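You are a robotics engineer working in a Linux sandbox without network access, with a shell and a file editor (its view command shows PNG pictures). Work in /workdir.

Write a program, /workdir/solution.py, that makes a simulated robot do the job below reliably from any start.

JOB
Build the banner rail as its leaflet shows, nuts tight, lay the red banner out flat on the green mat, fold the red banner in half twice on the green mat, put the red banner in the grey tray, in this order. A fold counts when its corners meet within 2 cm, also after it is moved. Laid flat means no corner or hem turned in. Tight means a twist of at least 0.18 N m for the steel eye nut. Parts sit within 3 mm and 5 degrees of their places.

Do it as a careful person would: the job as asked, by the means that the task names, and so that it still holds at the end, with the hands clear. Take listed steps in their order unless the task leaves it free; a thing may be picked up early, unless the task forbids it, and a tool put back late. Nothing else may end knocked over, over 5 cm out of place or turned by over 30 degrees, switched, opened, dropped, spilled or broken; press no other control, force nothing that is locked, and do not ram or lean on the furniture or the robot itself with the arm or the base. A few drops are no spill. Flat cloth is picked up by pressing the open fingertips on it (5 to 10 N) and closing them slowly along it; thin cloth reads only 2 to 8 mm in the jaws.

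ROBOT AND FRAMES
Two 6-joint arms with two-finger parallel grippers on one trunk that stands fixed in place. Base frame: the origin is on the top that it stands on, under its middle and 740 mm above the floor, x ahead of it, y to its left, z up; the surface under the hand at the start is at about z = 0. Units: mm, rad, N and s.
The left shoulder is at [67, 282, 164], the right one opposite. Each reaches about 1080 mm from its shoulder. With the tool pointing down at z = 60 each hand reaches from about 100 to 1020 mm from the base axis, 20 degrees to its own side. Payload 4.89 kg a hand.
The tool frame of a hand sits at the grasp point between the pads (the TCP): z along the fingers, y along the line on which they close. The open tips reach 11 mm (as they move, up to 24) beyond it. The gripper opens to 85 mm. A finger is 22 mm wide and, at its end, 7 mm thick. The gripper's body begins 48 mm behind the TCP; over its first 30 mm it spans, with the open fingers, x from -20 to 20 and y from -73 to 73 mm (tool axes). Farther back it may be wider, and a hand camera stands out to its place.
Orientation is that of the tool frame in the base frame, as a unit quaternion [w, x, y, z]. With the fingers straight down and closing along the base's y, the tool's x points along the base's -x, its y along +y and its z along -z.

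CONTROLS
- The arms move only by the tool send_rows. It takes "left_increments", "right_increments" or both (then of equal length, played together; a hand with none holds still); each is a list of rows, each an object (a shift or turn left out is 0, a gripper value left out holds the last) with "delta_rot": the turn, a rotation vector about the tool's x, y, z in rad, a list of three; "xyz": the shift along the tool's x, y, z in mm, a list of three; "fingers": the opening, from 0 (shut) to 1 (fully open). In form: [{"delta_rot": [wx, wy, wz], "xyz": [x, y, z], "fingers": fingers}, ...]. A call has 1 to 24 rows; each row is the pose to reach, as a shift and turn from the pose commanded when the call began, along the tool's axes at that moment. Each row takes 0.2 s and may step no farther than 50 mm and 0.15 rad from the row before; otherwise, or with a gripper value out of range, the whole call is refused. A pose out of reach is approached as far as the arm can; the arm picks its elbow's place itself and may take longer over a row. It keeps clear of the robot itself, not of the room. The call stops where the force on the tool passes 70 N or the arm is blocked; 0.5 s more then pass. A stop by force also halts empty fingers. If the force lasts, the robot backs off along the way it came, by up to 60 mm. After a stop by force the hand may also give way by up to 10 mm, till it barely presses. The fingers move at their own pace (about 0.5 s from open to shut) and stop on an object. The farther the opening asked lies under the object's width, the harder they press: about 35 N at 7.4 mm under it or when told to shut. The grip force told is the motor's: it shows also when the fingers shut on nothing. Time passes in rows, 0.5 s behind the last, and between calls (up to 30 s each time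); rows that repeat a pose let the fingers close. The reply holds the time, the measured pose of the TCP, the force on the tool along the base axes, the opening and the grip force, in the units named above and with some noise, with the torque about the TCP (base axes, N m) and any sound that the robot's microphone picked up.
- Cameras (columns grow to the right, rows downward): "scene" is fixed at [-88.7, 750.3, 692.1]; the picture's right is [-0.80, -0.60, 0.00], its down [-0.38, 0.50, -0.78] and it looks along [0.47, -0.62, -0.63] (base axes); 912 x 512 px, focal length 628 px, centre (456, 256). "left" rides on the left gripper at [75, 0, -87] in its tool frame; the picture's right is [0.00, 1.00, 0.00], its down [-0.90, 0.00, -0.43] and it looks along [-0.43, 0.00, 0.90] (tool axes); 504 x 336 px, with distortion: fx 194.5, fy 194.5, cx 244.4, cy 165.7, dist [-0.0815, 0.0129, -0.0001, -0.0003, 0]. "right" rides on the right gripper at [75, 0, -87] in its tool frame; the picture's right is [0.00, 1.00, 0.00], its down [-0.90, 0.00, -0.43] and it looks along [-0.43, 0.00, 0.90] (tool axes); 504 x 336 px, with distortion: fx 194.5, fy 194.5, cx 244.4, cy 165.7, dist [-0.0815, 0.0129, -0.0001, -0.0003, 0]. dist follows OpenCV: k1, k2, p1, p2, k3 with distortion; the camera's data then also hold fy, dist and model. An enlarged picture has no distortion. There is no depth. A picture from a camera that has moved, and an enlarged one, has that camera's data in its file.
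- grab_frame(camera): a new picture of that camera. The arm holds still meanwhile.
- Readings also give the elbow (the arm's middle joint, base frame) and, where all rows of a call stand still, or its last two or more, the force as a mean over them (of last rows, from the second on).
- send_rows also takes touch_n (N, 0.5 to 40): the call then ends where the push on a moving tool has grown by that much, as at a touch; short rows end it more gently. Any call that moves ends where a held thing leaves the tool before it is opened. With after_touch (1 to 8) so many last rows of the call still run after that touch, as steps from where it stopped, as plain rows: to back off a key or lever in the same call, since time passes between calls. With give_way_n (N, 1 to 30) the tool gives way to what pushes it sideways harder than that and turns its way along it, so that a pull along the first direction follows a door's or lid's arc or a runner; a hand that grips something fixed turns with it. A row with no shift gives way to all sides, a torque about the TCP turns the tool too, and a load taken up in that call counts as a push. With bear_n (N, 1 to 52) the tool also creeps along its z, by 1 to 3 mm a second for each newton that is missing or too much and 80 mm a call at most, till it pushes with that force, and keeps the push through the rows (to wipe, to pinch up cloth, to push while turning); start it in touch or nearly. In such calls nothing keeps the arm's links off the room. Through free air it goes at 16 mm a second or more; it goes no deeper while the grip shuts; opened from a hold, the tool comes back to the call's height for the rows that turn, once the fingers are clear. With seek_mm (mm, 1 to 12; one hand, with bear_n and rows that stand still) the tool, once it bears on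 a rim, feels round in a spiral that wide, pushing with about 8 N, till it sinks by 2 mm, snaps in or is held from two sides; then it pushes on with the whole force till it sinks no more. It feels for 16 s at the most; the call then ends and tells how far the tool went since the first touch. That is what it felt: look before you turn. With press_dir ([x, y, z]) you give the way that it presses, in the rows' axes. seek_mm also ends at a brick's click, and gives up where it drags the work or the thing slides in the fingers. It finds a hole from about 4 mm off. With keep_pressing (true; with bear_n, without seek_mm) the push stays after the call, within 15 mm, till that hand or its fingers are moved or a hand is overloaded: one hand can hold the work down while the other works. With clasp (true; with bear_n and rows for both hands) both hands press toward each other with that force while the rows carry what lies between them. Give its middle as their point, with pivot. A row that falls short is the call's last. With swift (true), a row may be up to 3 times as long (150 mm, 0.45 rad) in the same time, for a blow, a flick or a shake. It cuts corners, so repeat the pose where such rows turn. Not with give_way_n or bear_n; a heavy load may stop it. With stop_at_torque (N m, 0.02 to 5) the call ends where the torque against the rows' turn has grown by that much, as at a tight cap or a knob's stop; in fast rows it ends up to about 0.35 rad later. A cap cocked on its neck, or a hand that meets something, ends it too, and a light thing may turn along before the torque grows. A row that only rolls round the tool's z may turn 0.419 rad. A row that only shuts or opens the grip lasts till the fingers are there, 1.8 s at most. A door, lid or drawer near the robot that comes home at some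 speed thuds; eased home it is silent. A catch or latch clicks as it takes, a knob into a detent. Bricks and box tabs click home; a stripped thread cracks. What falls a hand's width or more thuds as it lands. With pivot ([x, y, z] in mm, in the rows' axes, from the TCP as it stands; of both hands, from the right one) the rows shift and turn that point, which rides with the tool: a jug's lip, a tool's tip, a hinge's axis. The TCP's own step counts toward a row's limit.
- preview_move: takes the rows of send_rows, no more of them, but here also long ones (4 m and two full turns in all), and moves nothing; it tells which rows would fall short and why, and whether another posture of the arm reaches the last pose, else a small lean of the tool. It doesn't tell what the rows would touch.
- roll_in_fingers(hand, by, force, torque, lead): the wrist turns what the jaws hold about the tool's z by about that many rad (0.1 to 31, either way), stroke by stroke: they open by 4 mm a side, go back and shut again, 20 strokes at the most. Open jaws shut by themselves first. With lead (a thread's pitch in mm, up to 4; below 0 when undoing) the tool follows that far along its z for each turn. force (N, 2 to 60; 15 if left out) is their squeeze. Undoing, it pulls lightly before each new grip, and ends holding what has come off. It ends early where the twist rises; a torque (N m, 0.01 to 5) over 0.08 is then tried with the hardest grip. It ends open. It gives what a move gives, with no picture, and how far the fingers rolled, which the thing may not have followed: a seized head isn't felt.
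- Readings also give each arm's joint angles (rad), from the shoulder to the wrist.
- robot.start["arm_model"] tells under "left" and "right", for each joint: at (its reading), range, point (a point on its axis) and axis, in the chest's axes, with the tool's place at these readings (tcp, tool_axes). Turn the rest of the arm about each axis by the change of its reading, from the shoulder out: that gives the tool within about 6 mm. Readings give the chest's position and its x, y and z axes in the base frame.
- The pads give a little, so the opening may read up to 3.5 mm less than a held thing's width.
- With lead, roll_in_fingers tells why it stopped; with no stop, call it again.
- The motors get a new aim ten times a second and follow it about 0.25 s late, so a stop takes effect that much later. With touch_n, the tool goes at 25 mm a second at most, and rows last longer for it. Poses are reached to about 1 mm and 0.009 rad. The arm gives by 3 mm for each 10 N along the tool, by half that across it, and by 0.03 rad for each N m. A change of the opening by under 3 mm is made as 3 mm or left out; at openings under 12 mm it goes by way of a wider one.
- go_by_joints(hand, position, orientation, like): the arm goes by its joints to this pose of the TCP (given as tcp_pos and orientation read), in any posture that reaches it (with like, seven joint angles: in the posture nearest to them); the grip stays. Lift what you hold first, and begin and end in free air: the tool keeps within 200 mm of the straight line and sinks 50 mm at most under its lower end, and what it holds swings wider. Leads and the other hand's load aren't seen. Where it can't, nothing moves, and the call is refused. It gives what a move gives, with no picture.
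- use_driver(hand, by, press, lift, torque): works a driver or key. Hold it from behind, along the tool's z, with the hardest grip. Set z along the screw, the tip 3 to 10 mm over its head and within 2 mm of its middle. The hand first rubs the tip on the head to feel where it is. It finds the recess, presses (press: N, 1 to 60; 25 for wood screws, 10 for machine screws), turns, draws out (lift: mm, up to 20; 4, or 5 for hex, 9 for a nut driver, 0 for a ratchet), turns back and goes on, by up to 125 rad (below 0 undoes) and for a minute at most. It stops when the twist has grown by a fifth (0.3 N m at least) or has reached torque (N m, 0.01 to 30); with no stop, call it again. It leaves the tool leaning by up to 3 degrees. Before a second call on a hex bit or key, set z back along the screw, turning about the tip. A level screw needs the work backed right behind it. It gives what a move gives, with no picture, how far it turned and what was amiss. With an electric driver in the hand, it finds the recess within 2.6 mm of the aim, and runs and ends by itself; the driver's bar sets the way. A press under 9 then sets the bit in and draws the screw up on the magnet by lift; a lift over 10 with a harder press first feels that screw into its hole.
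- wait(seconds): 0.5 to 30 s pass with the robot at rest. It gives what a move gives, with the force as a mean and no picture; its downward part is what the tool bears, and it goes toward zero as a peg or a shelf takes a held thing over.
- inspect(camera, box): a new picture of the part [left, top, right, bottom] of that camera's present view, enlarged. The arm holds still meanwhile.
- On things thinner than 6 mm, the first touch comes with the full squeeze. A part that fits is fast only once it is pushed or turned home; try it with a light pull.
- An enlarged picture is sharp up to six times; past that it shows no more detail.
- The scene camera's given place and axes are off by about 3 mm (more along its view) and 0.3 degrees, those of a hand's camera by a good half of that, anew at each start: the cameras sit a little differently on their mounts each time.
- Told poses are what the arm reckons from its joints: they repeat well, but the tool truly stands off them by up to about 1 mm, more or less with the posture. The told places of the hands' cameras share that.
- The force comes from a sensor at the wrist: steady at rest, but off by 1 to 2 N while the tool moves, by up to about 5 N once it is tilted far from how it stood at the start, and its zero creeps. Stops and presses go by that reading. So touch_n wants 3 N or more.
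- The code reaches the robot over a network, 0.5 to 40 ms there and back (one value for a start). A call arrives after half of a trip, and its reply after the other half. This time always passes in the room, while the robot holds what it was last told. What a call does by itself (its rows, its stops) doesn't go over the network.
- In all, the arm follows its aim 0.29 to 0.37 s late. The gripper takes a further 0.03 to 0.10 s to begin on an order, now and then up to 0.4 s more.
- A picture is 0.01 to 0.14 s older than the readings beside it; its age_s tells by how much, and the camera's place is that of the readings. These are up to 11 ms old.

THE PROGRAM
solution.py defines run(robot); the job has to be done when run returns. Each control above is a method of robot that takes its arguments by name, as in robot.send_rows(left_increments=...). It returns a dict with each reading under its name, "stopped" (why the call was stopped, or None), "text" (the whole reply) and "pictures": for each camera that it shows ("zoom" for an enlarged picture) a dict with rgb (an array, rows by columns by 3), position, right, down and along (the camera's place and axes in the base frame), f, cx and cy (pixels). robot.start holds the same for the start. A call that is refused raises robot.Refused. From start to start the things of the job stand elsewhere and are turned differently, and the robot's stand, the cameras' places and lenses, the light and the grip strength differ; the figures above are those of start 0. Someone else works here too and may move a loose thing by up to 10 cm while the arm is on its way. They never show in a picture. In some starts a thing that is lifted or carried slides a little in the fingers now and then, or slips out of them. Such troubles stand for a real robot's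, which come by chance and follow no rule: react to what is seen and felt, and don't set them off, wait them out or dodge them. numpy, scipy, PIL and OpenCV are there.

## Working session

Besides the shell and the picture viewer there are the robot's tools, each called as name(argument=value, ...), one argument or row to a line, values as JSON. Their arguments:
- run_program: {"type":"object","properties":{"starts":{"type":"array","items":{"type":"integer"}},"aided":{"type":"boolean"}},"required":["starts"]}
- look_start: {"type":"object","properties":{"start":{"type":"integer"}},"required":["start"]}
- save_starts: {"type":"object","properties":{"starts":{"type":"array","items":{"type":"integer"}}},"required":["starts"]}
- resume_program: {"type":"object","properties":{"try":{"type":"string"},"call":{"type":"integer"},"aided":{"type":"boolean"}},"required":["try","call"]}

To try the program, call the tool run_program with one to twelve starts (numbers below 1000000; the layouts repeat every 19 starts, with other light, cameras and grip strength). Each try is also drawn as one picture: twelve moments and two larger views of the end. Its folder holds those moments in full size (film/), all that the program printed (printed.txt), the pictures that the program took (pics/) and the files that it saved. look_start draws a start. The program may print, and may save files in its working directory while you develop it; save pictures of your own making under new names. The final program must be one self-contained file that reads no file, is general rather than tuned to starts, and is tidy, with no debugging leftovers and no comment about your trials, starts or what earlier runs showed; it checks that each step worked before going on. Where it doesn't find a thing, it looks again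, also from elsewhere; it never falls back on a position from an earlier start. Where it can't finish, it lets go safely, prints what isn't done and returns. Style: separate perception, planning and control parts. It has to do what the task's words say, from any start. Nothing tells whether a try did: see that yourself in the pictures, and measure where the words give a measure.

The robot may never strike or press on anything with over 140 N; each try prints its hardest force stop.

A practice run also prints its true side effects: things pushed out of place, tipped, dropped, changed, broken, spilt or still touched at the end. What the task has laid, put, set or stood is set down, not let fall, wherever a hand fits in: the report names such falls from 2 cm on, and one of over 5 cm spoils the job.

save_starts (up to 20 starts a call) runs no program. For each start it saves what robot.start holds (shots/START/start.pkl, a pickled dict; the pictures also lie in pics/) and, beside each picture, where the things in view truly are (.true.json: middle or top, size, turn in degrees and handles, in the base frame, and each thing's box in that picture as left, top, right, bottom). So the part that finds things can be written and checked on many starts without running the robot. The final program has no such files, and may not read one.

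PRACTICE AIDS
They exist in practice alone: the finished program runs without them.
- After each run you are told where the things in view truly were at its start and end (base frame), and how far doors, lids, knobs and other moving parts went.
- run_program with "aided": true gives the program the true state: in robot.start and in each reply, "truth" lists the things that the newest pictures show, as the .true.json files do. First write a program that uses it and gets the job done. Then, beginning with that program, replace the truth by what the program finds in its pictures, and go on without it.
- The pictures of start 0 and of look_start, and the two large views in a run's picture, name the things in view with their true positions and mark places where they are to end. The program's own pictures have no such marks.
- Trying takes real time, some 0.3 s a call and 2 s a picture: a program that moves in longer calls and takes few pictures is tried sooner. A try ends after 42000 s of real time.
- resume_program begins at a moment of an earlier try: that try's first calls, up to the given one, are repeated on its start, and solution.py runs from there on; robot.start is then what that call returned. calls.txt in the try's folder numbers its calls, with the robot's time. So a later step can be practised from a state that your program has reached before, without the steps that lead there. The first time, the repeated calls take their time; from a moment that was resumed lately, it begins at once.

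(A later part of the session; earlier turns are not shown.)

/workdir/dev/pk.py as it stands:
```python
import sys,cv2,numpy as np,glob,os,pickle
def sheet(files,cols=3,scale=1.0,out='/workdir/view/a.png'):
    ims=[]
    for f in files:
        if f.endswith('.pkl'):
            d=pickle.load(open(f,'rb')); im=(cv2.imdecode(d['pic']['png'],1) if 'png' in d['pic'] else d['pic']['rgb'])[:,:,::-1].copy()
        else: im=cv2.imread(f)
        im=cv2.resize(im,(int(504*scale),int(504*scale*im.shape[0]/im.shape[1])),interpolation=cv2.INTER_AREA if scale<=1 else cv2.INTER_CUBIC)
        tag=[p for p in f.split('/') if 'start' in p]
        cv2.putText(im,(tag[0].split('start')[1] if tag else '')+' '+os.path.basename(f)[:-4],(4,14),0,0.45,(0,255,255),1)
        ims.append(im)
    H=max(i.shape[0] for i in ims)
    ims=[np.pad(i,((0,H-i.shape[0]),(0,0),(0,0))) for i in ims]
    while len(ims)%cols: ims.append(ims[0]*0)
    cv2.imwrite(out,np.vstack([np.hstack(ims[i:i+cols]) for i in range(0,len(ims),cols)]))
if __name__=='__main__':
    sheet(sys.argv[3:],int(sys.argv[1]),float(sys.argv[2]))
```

View /workdir/view/a.png

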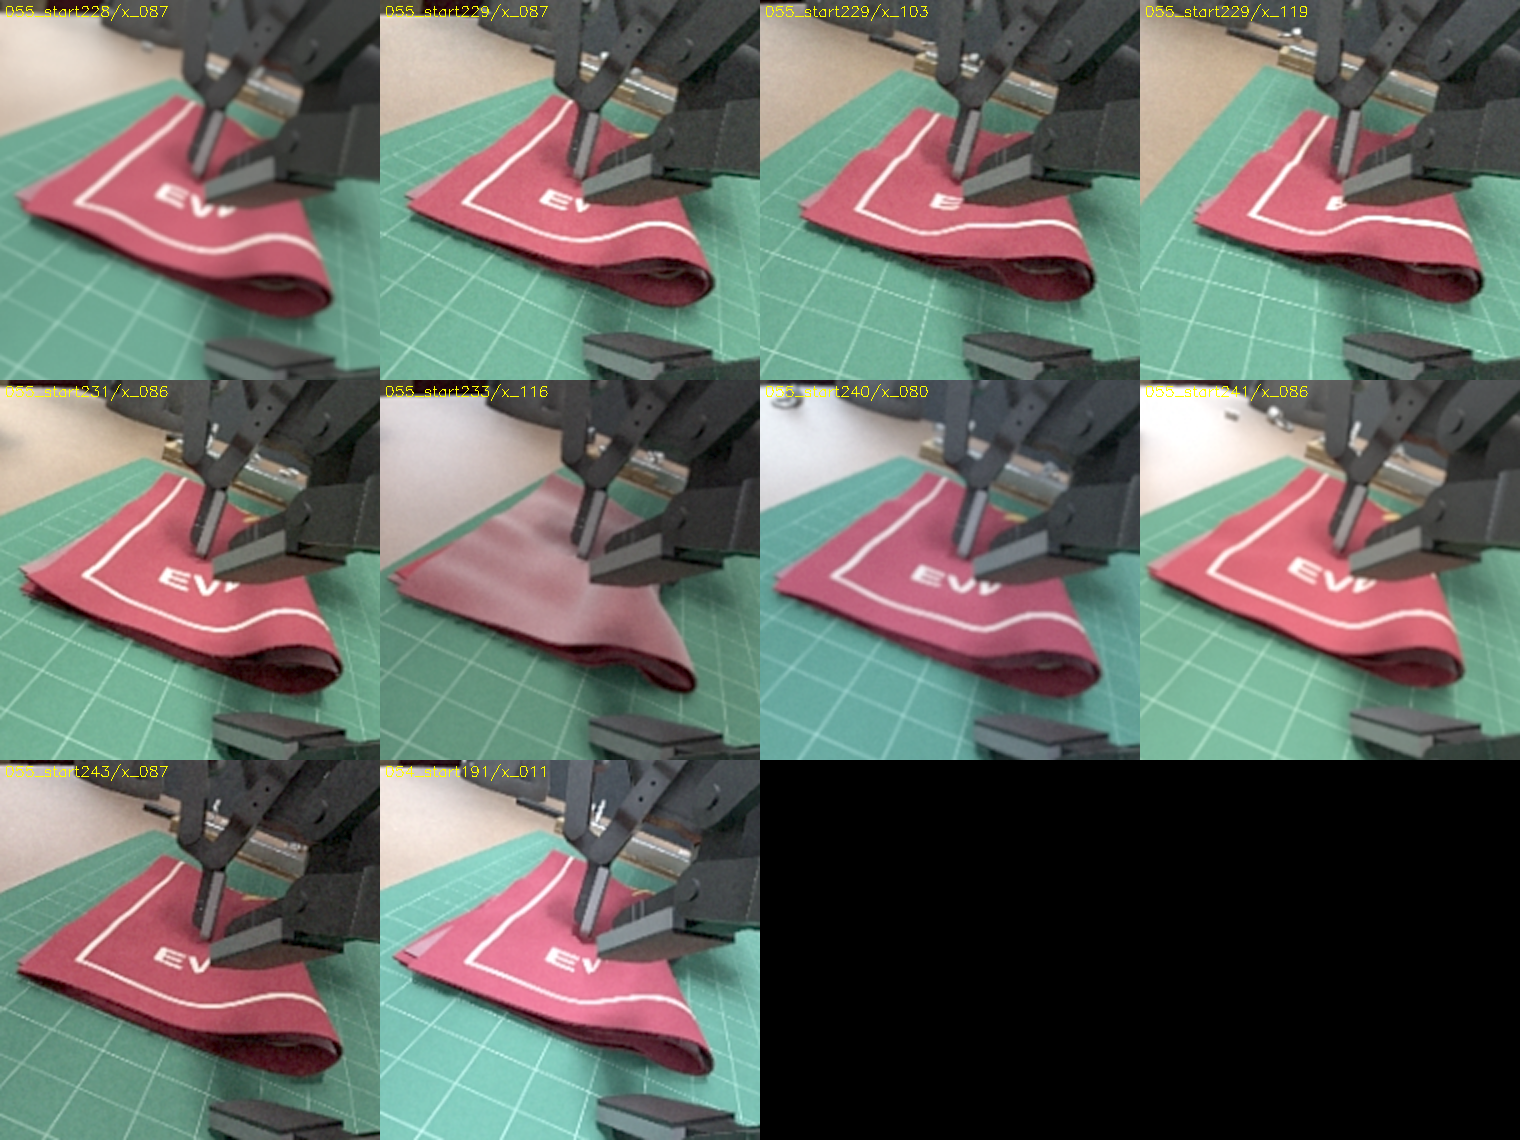

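```bash
cd /workdir && ls dev/g8* ; for n in 049 050 051 052 053; do echo "=== $n"; [ -f dev/g8_$n.py ] && awk '/^def stow/{f=1} /def pose\(/{f=0} f' dev/g8_$n.py | grep -v "^def stow\|fingers, scene\|find_tray\|fl,nl" | cut -c1-260; grep "C v\|WID" runs/${n}_start191/log.txt | cut -c1-80 | uniq | head -9; done
```

```text
dev/g8.py
dev/g8_047.py
dev/g8_048.py
dev/g8_049.py
dev/g8_050.py
dev/g8_052.py
dev/g8_053.py
dev/g8_054.py
dev/g8_hem.py
dev/g8_spine2.py
=== 049
    A,D=at_height(a,0),at_height(d,0)
    lookax=tool(heading(-d),0.85)
    arms.travel({'right':(at_height(fr-d*25-a*30,85),lookax)},140,opening=85)
    zoom(arms,eyes,'right',at_height(fr-a*25,10),40,'profile',True)
    zoom(arms,eyes,'right',at_height(nr+a*25,10),40,'corner',True)
    nose=fr+d*30
    lax=leaned(tool(heading(a)-math.pi/2),heading(a),TH); u=-A*math.cos(TH)+UP*math.sin(TH)
    def shovel(run,w,gap=0.5): return {'left':(at_height(nose-a*run,MAT_TOP+7*math.sin(TH)+gap)+u*w/2-finger_reach(w)*lax[:,2],lax,w)}
    pax=leaned(tool(heading(-d)),heading(-a),0.3); pin=at_height(nose-a*85,MAT_TOP+25)
    log('room',scene.hand_room(*shovel(-14,40)['left']))
    arms.travel({'left':shovel(-14,40,70)['left'][:2],'right':by_tips(pin+50*UP,pax)},130,opening=40)
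    arms.follow([{**shovel(-14,40),'right':(*by_tips(pin-12*UP,pax),0)},{}],step=25)
    arms.play({'right':[(*arms.aim['right'],None)]*5},bear_n=4,keep_pressing=True)
    zoom(arms,eyes,'right',at_height(nose-a*10,10),45,'before')
    arms.follow([shovel(DEEP,40),{}],step=8)
    zoom(arms,eyes,'right',at_height(nose-a*10,10),45,'in')
    arms.follow([shovel(DEEP,w) for w in (28,16,6,0,0)]); log('   = WID%.1f'%arms.width('left'))
    zoom(arms,eyes,'right',at_height(nose-a*10,10),45,'shut')
    fingers.rise(['right'],90)
    held=at_height(nose-a*12,C[2]); h=at_height(a*math.cos(SL)+d*math.sin(SL),0); n=np.cross(h,UP)
    def left(th,lean):
        R=turn(-th*h); axes=R@leaned(tool(heading(a)-math.pi/2),heading(a),lean)
        return {'left':by_tips(C+R@(held-C)+RISE*UP+n*OUT*th/1.57,axes)}
    raxes=tool(heading(h),-LEAN); W=70
    tips=at_height(C+h*ALONG,TIPZ)
    def right(w,back=0): return (tips+n*4-(finger_reach(w)+back)*raxes[:,2],raxes,w)
    fingers.carry([left(.4,.9),left(.9,1.2),left(math.pi/2,1.65)],step=25); logc('raised')
    p=right(W,90); arms.travel({'right':in_reach('right',p[0]+24*raxes[:,2],raxes)},140,opening=W)
    shot(arms,'raised',('right','left')); side(arms,C+h*50+30*UP,'raised',80)
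    near=find_cloth(self.eyes.area('right',C[:2],60,8),scene.mat,C[:2],60,1.0,8); corner=near.outline[np.argmin(near.outline@h[:2])]
    h0=h; h=at_height(unit(fingers.tips('left')[:2]-corner),0); n=np.cross(h,UP); raxes=tool(heading(h),-LEAN); tips=at_height(corner+h[:2]*ALONG,TIPZ); log('   corner',f1(corner),f1(h))
    arms.follow([{'right':right(W,70)},{'right':right(W)}],step=25); shot(arms,'down',('right',))
    arms.follow([{'right':right(w)} for w in (56,42,28,14,0,0)],step=25); log('   = WID%.1f'%arms.width('right')); shot(arms,'clamped',('right',))
    fingers.back_off('left'); logc('left off')
    grip=np.column_stack([turn(UP*(heading(h)-heading(h0)))@turn(-math.pi/2*h0)@v for v in (A,D,UP)]).T@arms.aim['right'][1]
   C v (257,-181,9) (249,-173,4) (246,-174,6) (247,-169,7) open 0.26 top 22.0
   C v (258,-181,9) (249,-174,4) (246,-174,6) (248,-169,7) open 0.25 top 31.0
   C v (265,-180,8) (255,-175,4) (252,-176,6) (254,-170,7) open 0.25 top 25.0
   = WID4.4
   C v (272,-188,9) (256,-176,4) (255,-178,6) (259,-175,7) open 0.25 top 25.0
   C v (229,-141,32) (263,-178,5) (269,-180,11) (268,-171,24) open 0.16 top 128.
   C v (239,-149,30) (263,-178,4) (269,-181,11) (268,-172,23) open 0.17 top 128.
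   C v (245,-152,28) (263,-178,5) (269,-181,11) (268,-172,23) open 0.16 top 128.
   C v (277,-152,28) (271,-180,5) (266,-180,14) (268,-172,25) open 0.15 top 128.
=== 050
    def blade(along,yaw,w=W,gap=0.8,lift=0.):
        b=heading(a)-yaw; ax=leaned(tool(b+math.pi/2),b,TH); u=-at_height(direction(b),0)*math.cos(TH)+UP*math.sin(TH)
        return (at_height(nr+a*along+d*INSIDE,MAT_TOP+7*math.sin(TH)+gap)+u*(w/2+lift)-finger_reach(w)*ax[:,2],ax,w)
    pin=Slide('left',nr+a*65+d*125,vec(0,0),leaned(tool(heading(a)),heading(d),0.3),0.)
    log('room',[(round(scene.hand_room(*blade(*k))),round(reach_margin('right',*blade(*k)[:2]))) for k in ((L+14,0),(L-40,YAW),(END,YAW))])
    arms.travel({'right':blade(L+14,0,gap=70)[:2],'left':hovering(pin,60)[:2]},130,opening=W)
    arms.follow([{'right':blade(L+14,0),'left':hovering(pin,14)},{}],step=25)
    fingers.press({'left':[]},4.,10.)
    arms.follow([{'right':blade(L-16,0)}],step=8); side(arms,at_height(fr,20),'in',70)
    arms.follow([{'right':blade(L-50,YAW)}],step=8); side(arms,at_height(fr-a*40,20),'turned',70); shot(arms,'turned',('right',))
    arms.follow([{'right':blade(END,YAW)}],step=8); side(arms,at_height(nr+a*40,20),'end',70); shot(arms,'end',('right',))
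    arms.follow([{'right':(*blade(END,YAW,max(w1,5),lift=2)[:2],w)} for w1,w in ((34,W),(24,34),(14,24),(5,14),(5,0),(5,0))]); log('   = WID%.1f'%arms.width('right')); shot(arms,'clamped',('right',))
    fingers.rise(['left'],90)
    b=heading(a)-YAW; R=turn(-at_height(across(direction(b)),0)*(math.pi/2-TH))
    grip=np.column_stack([R@v for v in (A,D,UP)]).T@arms.aim['right'][1]; log(grip.round(2).tolist())
   C v (257,-181,9) (249,-173,4) (246,-174,6) (247,-169,7) open 0.26 top 22.0
   C v (257,-181,9) (249,-173,4) (246,-174,6) (247,-169,7) open 0.26 top 23.0
   C v (256,-180,9) (249,-173,4) (246,-174,6) (247,-169,7) open 0.26 top 25.0
   C v (255,-180,9) (248,-173,4) (245,-173,6) (246,-168,7) open 0.24 top 52.0
   C v (244,-173,21) (234,-161,4) (233,-163,7) (236,-160,8) open 0.26 top 36.0
   C v (248,-177,18) (238,-164,4) (236,-167,5) (240,-163,7) open 0.25 top 42.0
   = WID4.7
   C v (248,-177,18) (238,-165,4) (236,-167,5) (240,-163,7) open 0.25 top 43.0
   C v (288,18,298) (272,9,281) (274,9,286) (277,15,283) open 0.06 top 299.0
=== 051
   C v (257,-181,9) (249,-173,4) (246,-174,6) (247,-169,7) open 0.26 top 22.0
   C v (257,-182,9) (249,-176,4) (245,-177,6) (247,-172,7) open 0.23 top 40.0
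   C v (259,-182,9) (248,-176,4) (245,-176,6) (246,-171,7) open 0.23 top 47.0
   = WID2.1
   C v (259,-182,9) (248,-176,4) (245,-176,6) (246,-171,7) open 0.23 top 47.0
   C v (294,-190,8) (248,-176,4) (244,-176,6) (246,-171,7) open 0.24 top 67.0
   C v (296,-190,9) (247,-175,4) (243,-176,6) (245,-171,7) open 0.23 top 66.0
   C v (282,-191,8) (234,-173,4) (231,-173,6) (233,-168,7) open 0.23 top 62.0
   C v (255,-173,21) (201,-153,4) (198,-152,6) (201,-148,7) open 0.24 top 61.0
=== 052
    def blade(along,yaw,w=W,gap=0.8,lift=0.):
        b=heading(a)-yaw; ax=leaned(tool(b+math.pi/2),b,TH); u=-at_height(direction(b),0)*math.cos(TH)+UP*math.sin(TH)
        inside=np.interp(L-along,(55,95),(INSIDE,23))
        return (at_height(nr+a*along+d*inside,MAT_TOP+7*math.sin(TH)+gap)+u*(w/2+lift)-finger_reach(w)*ax[:,2],ax,w)
    pin=Slide('left',fr-a*52+d*100,vec(0,0),leaned(tool(heading(a)+math.pi/2),heading(d),0.35),62.)
    arms.travel({'right':blade(L+20,YAW,gap=70)[:2],'left':hovering(pin,60)[:2]},130,opening=W)
    arms.follow([{'right':blade(L+20,YAW),'left':hovering(pin,9)},{}],step=25)
    fingers.press({'left':[]},6.,9.)
    for k in (-20,20,40,60,80):
        arms.follow([{'right':blade(L-k,YAW)}],step=8); shot(arms,'at%d'%k,('right',))
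    arms.follow([{'right':blade(END,YAW)}],step=8); side(arms,at_height(nr+a*40,20),'end',70); shot(arms,'end',('right',))
    arms.follow([{'right':(*blade(END,YAW,max(w1,5),lift=4)[:2],w)} for w1,w in ((34,W),(24,34),(14,24),(5,14),(5,0),(5,0))]); log('   = WID%.1f'%arms.width('right')); shot(arms,'clamped',('right',))
    fingers.rise(['left'],90)
    b=heading(a)-YAW; R=turn(-at_height(across(direction(b)),0)*(math.pi/2-TH))
    grip=np.column_stack([R@v for v in (A,D,UP)]).T@arms.aim['right'][1]; log(grip.round(2).tolist())
   C v (257,-181,9) (249,-173,4) (246,-174,6) (247,-169,7) open 0.26 top 22.0
   C v (257,-181,9) (249,-173,4) (246,-174,6) (247,-169,7) open 0.26 top 23.0
   C v (257,-181,9) (249,-173,4) (246,-174,6) (248,-169,7) open 0.25 top 36.0
   C v (257,-181,9) (249,-173,4) (246,-174,6) (248,-169,7) open 0.25 top 46.0
   C v (256,-178,9) (248,-171,4) (245,-172,6) (247,-167,7) open 0.24 top 52.0
   C v (247,-170,10) (240,-162,4) (237,-162,6) (239,-157,7) open 0.24 top 51.0
   C v (239,-166,15) (233,-156,4) (230,-155,5) (232,-151,7) open 0.25 top 38.0
   C v (240,-166,15) (233,-155,4) (231,-159,6) (234,-154,8) open 0.24 top 42.0
   = WID4.4
=== 053
    def blade(along,yaw,w=W,gap=0.8,lift=0.,inside=23):
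        b=heading(a)-yaw; ax=leaned(tool(b+math.pi/2),b,TH); u=-at_height(direction(b),0)*math.cos(TH)+UP*math.sin(TH)
        return (at_height(nr+a*along+d*inside,MAT_TOP+7*math.sin(TH)+gap)+u*(w/2+lift)-finger_reach(w)*ax[:,2],ax,w)
    lax=leaned(tool(heading(a)+math.pi/2),heading(d),0.3)
    def arch(w,gap=0.):
        ax=leaned(lax,heading(a),4.5/(w+7)); return hovering(Slide('left',fr-a*(77-w/2)+d*92,vec(0,0),ax,w),gap+2.25)
    arms.travel({'right':blade(L-40,YAW,gap=70,inside=-24)[:2],'left':arch(85,60)[:2]},130,opening=85)
    arms.follow([{'right':blade(L-40,YAW,inside=-24),'left':arch(85,5)},{}],step=25)
    fingers.press({'left':[]},6.,6.); shot(arms,'pinned',('right',))
    p0=arms.aim['left'][0]-arch(85)[0]; log('sunk',f1(p0))
    ws=(85,78,70,61,52,42,42)
    arms.play({'left':[(arch(w1)[0]+p0,arch(w1)[1],w) for w,w1 in zip(ws,ws[1:])]+[(arch(42)[0]+p0,arch(42)[1],42)]*2}); shot(arms,'arch',('right',)); side(arms,at_height(fr-a*50+d*40,20),'arch',90)
    arms.follow([{'right':blade(L-63,YAW,inside=12)}],step=8); shot(arms,'in',('right',))
    arms.follow([{'right':blade(L-78,YAW)},{'right':blade(END,YAW)}],step=8); side(arms,at_height(nr+a*40,20),'end',70); shot(arms,'end',('right',))
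    arms.follow([{'right':(*blade(END,YAW,max(w1,5),lift=4)[:2],w)} for w1,w in ((34,W),(24,34),(14,24),(5,14),(5,0),(5,0))]); log('   = WID%.1f'%arms.width('right')); shot(arms,'clamped',('right',))
    fingers.rise(['left'],90)
    b=heading(a)-YAW; R=turn(-at_height(across(direction(b)),0)*(math.pi/2-TH))
    grip=np.column_stack([R@v for v in (A,D,UP)]).T@arms.aim['right'][1]; log(grip.round(2).tolist())
   C v (257,-181,9) (249,-173,4) (246,-174,6) (247,-169,7) open 0.26 top 22.0
   C v (247,-178,9) (237,-174,4) (234,-175,6) (236,-170,7) open 0.26 top 30.0
   C v (247,-177,9) (237,-174,4) (234,-174,6) (235,-169,7) open 0.25 top 30.0
   C v (237,-171,16) (227,-167,4) (223,-168,5) (226,-164,7) open 0.25 top 38.0
   C v (238,-171,19) (228,-169,4) (225,-172,7) (230,-167,9) open 0.25 top 44.0
   = WID4.4
   C v (238,-171,19) (228,-169,4) (226,-172,7) (230,-167,9) open 0.25 top 45.0
   C v (279,21,299) (260,12,287) (262,11,294) (267,16,291) open 0.07 top 304.0
   C v (325,-602,296) (338,-618,281) (331,-620,288) (328,-613,287) open 0.08 top
```

```bash
cd /workdir && f() { cut -c1-200 | sed 's/ open .*top/ top/; s/T-\?0\.[0-9]* j[-0-9.]* //g'; }; echo 229; awk '/^123 /{f=1} /^130 /{f=0} f' runs/055_start229/log.txt | grep -v "C v" | f; echo 245; awk '/^51 /{f=1} /^59 /{f=0} f' runs/055_start245/log.txt | f; echo 232; awk '/= FLAT/{f=1} f' runs/055_start232/log.txt | grep "C v\|flap\|near\|sheet\|clamp" | f | head -20; echo 242; grep "sheet\|C survey\|= slide" runs/055_start242/log.txt | f | sed -n '3,22p'
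```

```text
229
123 214.5 clamp<stow  r(243.5,-203.5,40.7) F(2.6,-2.4,1.3) w43.6 
   PRINT trying again: the right hand did not get all four layers
124 215.6 recover<do  l(310.9,-85.9,115.7) F(0.5,-1.4,-0.9) w44.0 r(243.5,-203.5,40.6) F(2.4,-2.3,1.2) w43.6 
125 216.4 recover<do  l(310.8,-86.0,123.3) F(0.7,-1.0,-1.4) w44.0 r(243.5,-203.5,40.6) F(2.3,-2.3,1.2) w43.6 
126 217.3 look_over<survey  l(328.7,-61.9,147.7) F(0.4,-1.8,-1.1) w44.0 r(243.5,-203.6,40.6) F(2.4,-2.2,1.4) w43.6 
   PRINT trying again: the left hand did not get where it was sent
127 218.2 recover<do  l(328.5,-62.2,147.5) F(0.4,-1.8,-1.0) w44.0 r(243.6,-203.4,40.6) F(2.4,-2.3,1.3) w43.6 
128 219.0 recover<do  l(328.5,-62.1,147.5) F(0.1,-1.9,-1.0) w44.0 r(243.6,-203.4,40.6) F(2.3,-2.4,1.4) w43.6 
129 219.9 look_over<survey  l(356.3,-21.1,161.2) F(0.7,-1.9,-1.2) w44.0 r(243.5,-203.6,40.6) F(2.2,-2.5,1.4) w43.6 
   PRINT trying again: the left hand did not get where it was sent
245
51 84.6 look_over<survey  l(403.5,339.1,279.5) F(0.4,-0.6,0.1) w44.1 r(352.5,-101.1,369.7) F(0.1,-0.6,-0.3) w44.1 
52   pic 012_survey
   C survey (526,170,5) (258,155,4) (254,-264,4) (527,-264,4) top 17.0
   = STEP survey area 1.00/o0.98
   = sheet sides (435.9,279.3,419.9,273.7) gaps (2.3,2.1,1.1,1.4) dents (8.6,4.6,11.8,3.1) skew 12 (538.6,172.7) (259.6,157.3) (262.9,-262.6) (536.6,-263.2)
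   = slide l(278.0,138.8)+(-2.1,17.7) r(280.7,-244.9)+(-7.3,-0.4)
53 86.8 come_over<come_down  l(277.6,139.1,102.9) F(0.7,0.4,0.4) w19.9 r(280.5,-244.3,103.2) F(0.5,0.0,0.0) w19.9 
54   pic 013_expect_unmoved
55 88.2 come_down<slide  l(278.4,139.0,32.8) F(0.7,-0.2,0.4) w14.1 r(281.1,-244.6,32.9) F(0.6,0.0,0.2) w14.1 
56 89.9 press<slide bear_n=8 l(279.1,139.6,29.5) F(0.4,0.0,1.5) w14.1 r(282.1,-244.2,29.8) F(0.4,-0.2,0.9) w14.1 STOP the force on the tool passed its limit at 87 
57 91.0 rise<slide  l(278.8,139.1,69.4) F(0.1,-0.6,0.0) w14.1 r(281.7,-244.3,68.6) F(0.2,-0.2,-0.8) w14.1 
   = STR
58 93.2 look_over<survey  l(401.8,338.5,279.9) F(0.4,-0.2,-0.3) w44.1 r(351.7,-101.0,369.2) F(0.4,-0.1,-0.5) w44.1 
232
   C v (456,-332,4) (187,-315,16) (209,113,7) (469,91,20) top 20.0
   C v (456,-332,4) (187,-315,16) (209,113,7) (469,91,20) top 20.0
   C v (462,-312,4) (191,-298,14) (207,94,7) (471,72,20) top 22.0
   C v (461,-308,4) (192,-293,15) (207,94,7) (471,72,20) top 47.0
   C v (490,-287,27) (219,-294,29) (210,-279,24) (466,-252,28) top 240.0
   C v (441,-181,4) (167,-180,17) (165,-182,4) (425,-160,4) top 25.0
   C v (441,-181,4) (167,-180,17) (165,-182,4) (425,-160,4) top 25.0
123 209.4 find_flap<fold  r(304.5,-149.8,293.1) F(0.1,-0.1,0.3) w84.8 
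   C v (441,-181,4) (167,-180,17) (165,-182,4) (425,-160,4) top 25.0
124   pic 026_find_flap
   = sheet sides (224.5,274.7,218.6,284.1) gaps (6.1,1.0,1.0,3.3) dents (4.2,1.9,2.4,4.0) skew 2 (440.4,42.6) (165.8,34.4) (163.6,-184.2) (447.8,-181.8)
   = flap (447.8,-181.8,4.5) half 142.1 (202.1,14.7) P26
   C v (441,-181,4) (168,-180,17) (165,-182,4) (425,-160,4) top 25.0
   C v (441,-177,9) (169,-180,17) (167,-182,4) (427,-153,4) top 156.0
127 218.1 clamp<second_fold  r(429.4,-141.8,46.2) F(-0.4,0.5,1.5) w2.4 
   C v (443,-173,9) (169,-180,17) (167,-182,4) (426,-152,4) top 155.0
   C v (300,-177,142) (171,-180,17) (169,-181,4) (330,-157,123) top 149.0
129   pic 027_find_near_corner
   = near (163.4,-180.7) drift (-0.2,3.5)
   C v (167,-179,22) (169,-181,10) (168,-181,4) (189,-172,27) top 31.0
242
   C survey (456,104,4) (233,96,5) (194,-316,4) (444,-316,18) top 34.0
   = sheet sides (417.8,281.9,388.1,266.4) gaps (14.3,0.4,2.9,8.6) dents (18.3,28.5,6.5,3.4) skew 8 (489.5,87.8) (207.7,78.9) (200.7,-309.1) (466.3,-329.4)
   C survey (458,96,4) (238,79,5) (192,-320,4) (461,-311,14) top 32.0
   = sheet sides (392.7,275.3,405.7,279.8) gaps (7.2,4.6,2.8,4.9) dents (10.0,22.8,8.3,3.6) skew 6 (466.4,73.2) (191.2,82.1) (190.7,-323.6) (470.5,-319.5)
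   C survey (443,127,4) (220,126,4) (163,-271,4) (433,-282,15) top 31.0
   = sheet sides (408.0,277.5,406.3,278.0) gaps (1.1,1.9,1.8,5.2) dents (3.8,7.0,2.3,3.6) skew 2 (461.4,117.2) (184.3,131.3) (164.4,-274.5) (441.9,-290.4)
   = slide l(442.8,100.3)+(28.2,15.0) r(422.3,-268.8)+(26.4,-14.9)
   C survey (476,107,4) (247,116,5) (187,-277,4) (459,-294,15) top 24.0
   = sheet sides (412.3,274.3,402.0,278.2) gaps (1.1,2.5,1.7,2.6) dents (3.0,4.4,2.1,3.4) skew 3 (483.1,111.8) (209.0,121.2) (188.6,-280.4) (466.1,-300.2)
   = slide l(226.9,101.7)+(-6.1,15.0) r(207.6,-262.9)+(-3.8,-21.1)
   C survey (469,110,4) (243,112,5) (185,-279,4) (453,-294,15) top 26.0
   = sheet sides (410.6,269.8,398.5,274.4) gaps (5.1,0.7,5.4,1.9) dents (4.5,5.5,2.1,3.0) skew 9 (475.5,110.1) (205.7,111.0) (184.9,-287.0) (459.0,-300.2)
   = slide l(453.9,90.7)+(11.8,5.9) r(441.6,-281.0)+(5.5,-21.2)
   C survey (481,103,4) (252,111,5) (197,-278,4) (463,-296,14) top 25.0
   = sheet sides (410.9,270.6,398.8,272.9) gaps (2.2,1.1,5.3,1.4) dents (4.9,6.3,2.2,3.7) skew 11 (485.7,113.7) (215.1,113.4) (196.1,-285.0) (468.7,-296.9)
   = slide l(232.1,94.8)+(-9.6,25.5) r(217.6,-265.1)+(-8.7,-13.8)
   C survey (475,104,4) (247,120,5) (186,-270,4) (454,-292,14) top 25.0
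   = sheet sides (406.3,270.4,400.9,274.6) gaps (2.4,0.9,3.8,0.6) dents (4.7,4.5,1.9,2.9) skew 0 (480.6,109.5) (210.5,121.3) (186.7,-278.9) (460.8,-296.3)
   C survey (446,125,6) (248,68,4) (204,-294,5) (472,-296,14) top 27.0
   = sheet sides (427.9,258.8,355.0,279.0) gaps (9.7,9.8,1.5,3.6) dents (6.0,18.2,96.4,4.5) skew 36 (462.0,125.5) (211.4,61.2) (206.2,-293.7) (485.1,-301.8)
```

```bash
cd /workdir && python dev/pk.py 4 0.75 $(ls runs/055_start242/*survey.pkl | sed -n '2,5p;8,9p') $(ls runs/055_start245/*survey.pkl | sed -n '3,4p') runs/055_start232/*find_flap.pkl runs/055_start232/*near_corner.pkl $(ls runs/055_start232/*survey.pkl | tail -2)
```

```text
(no output)
```

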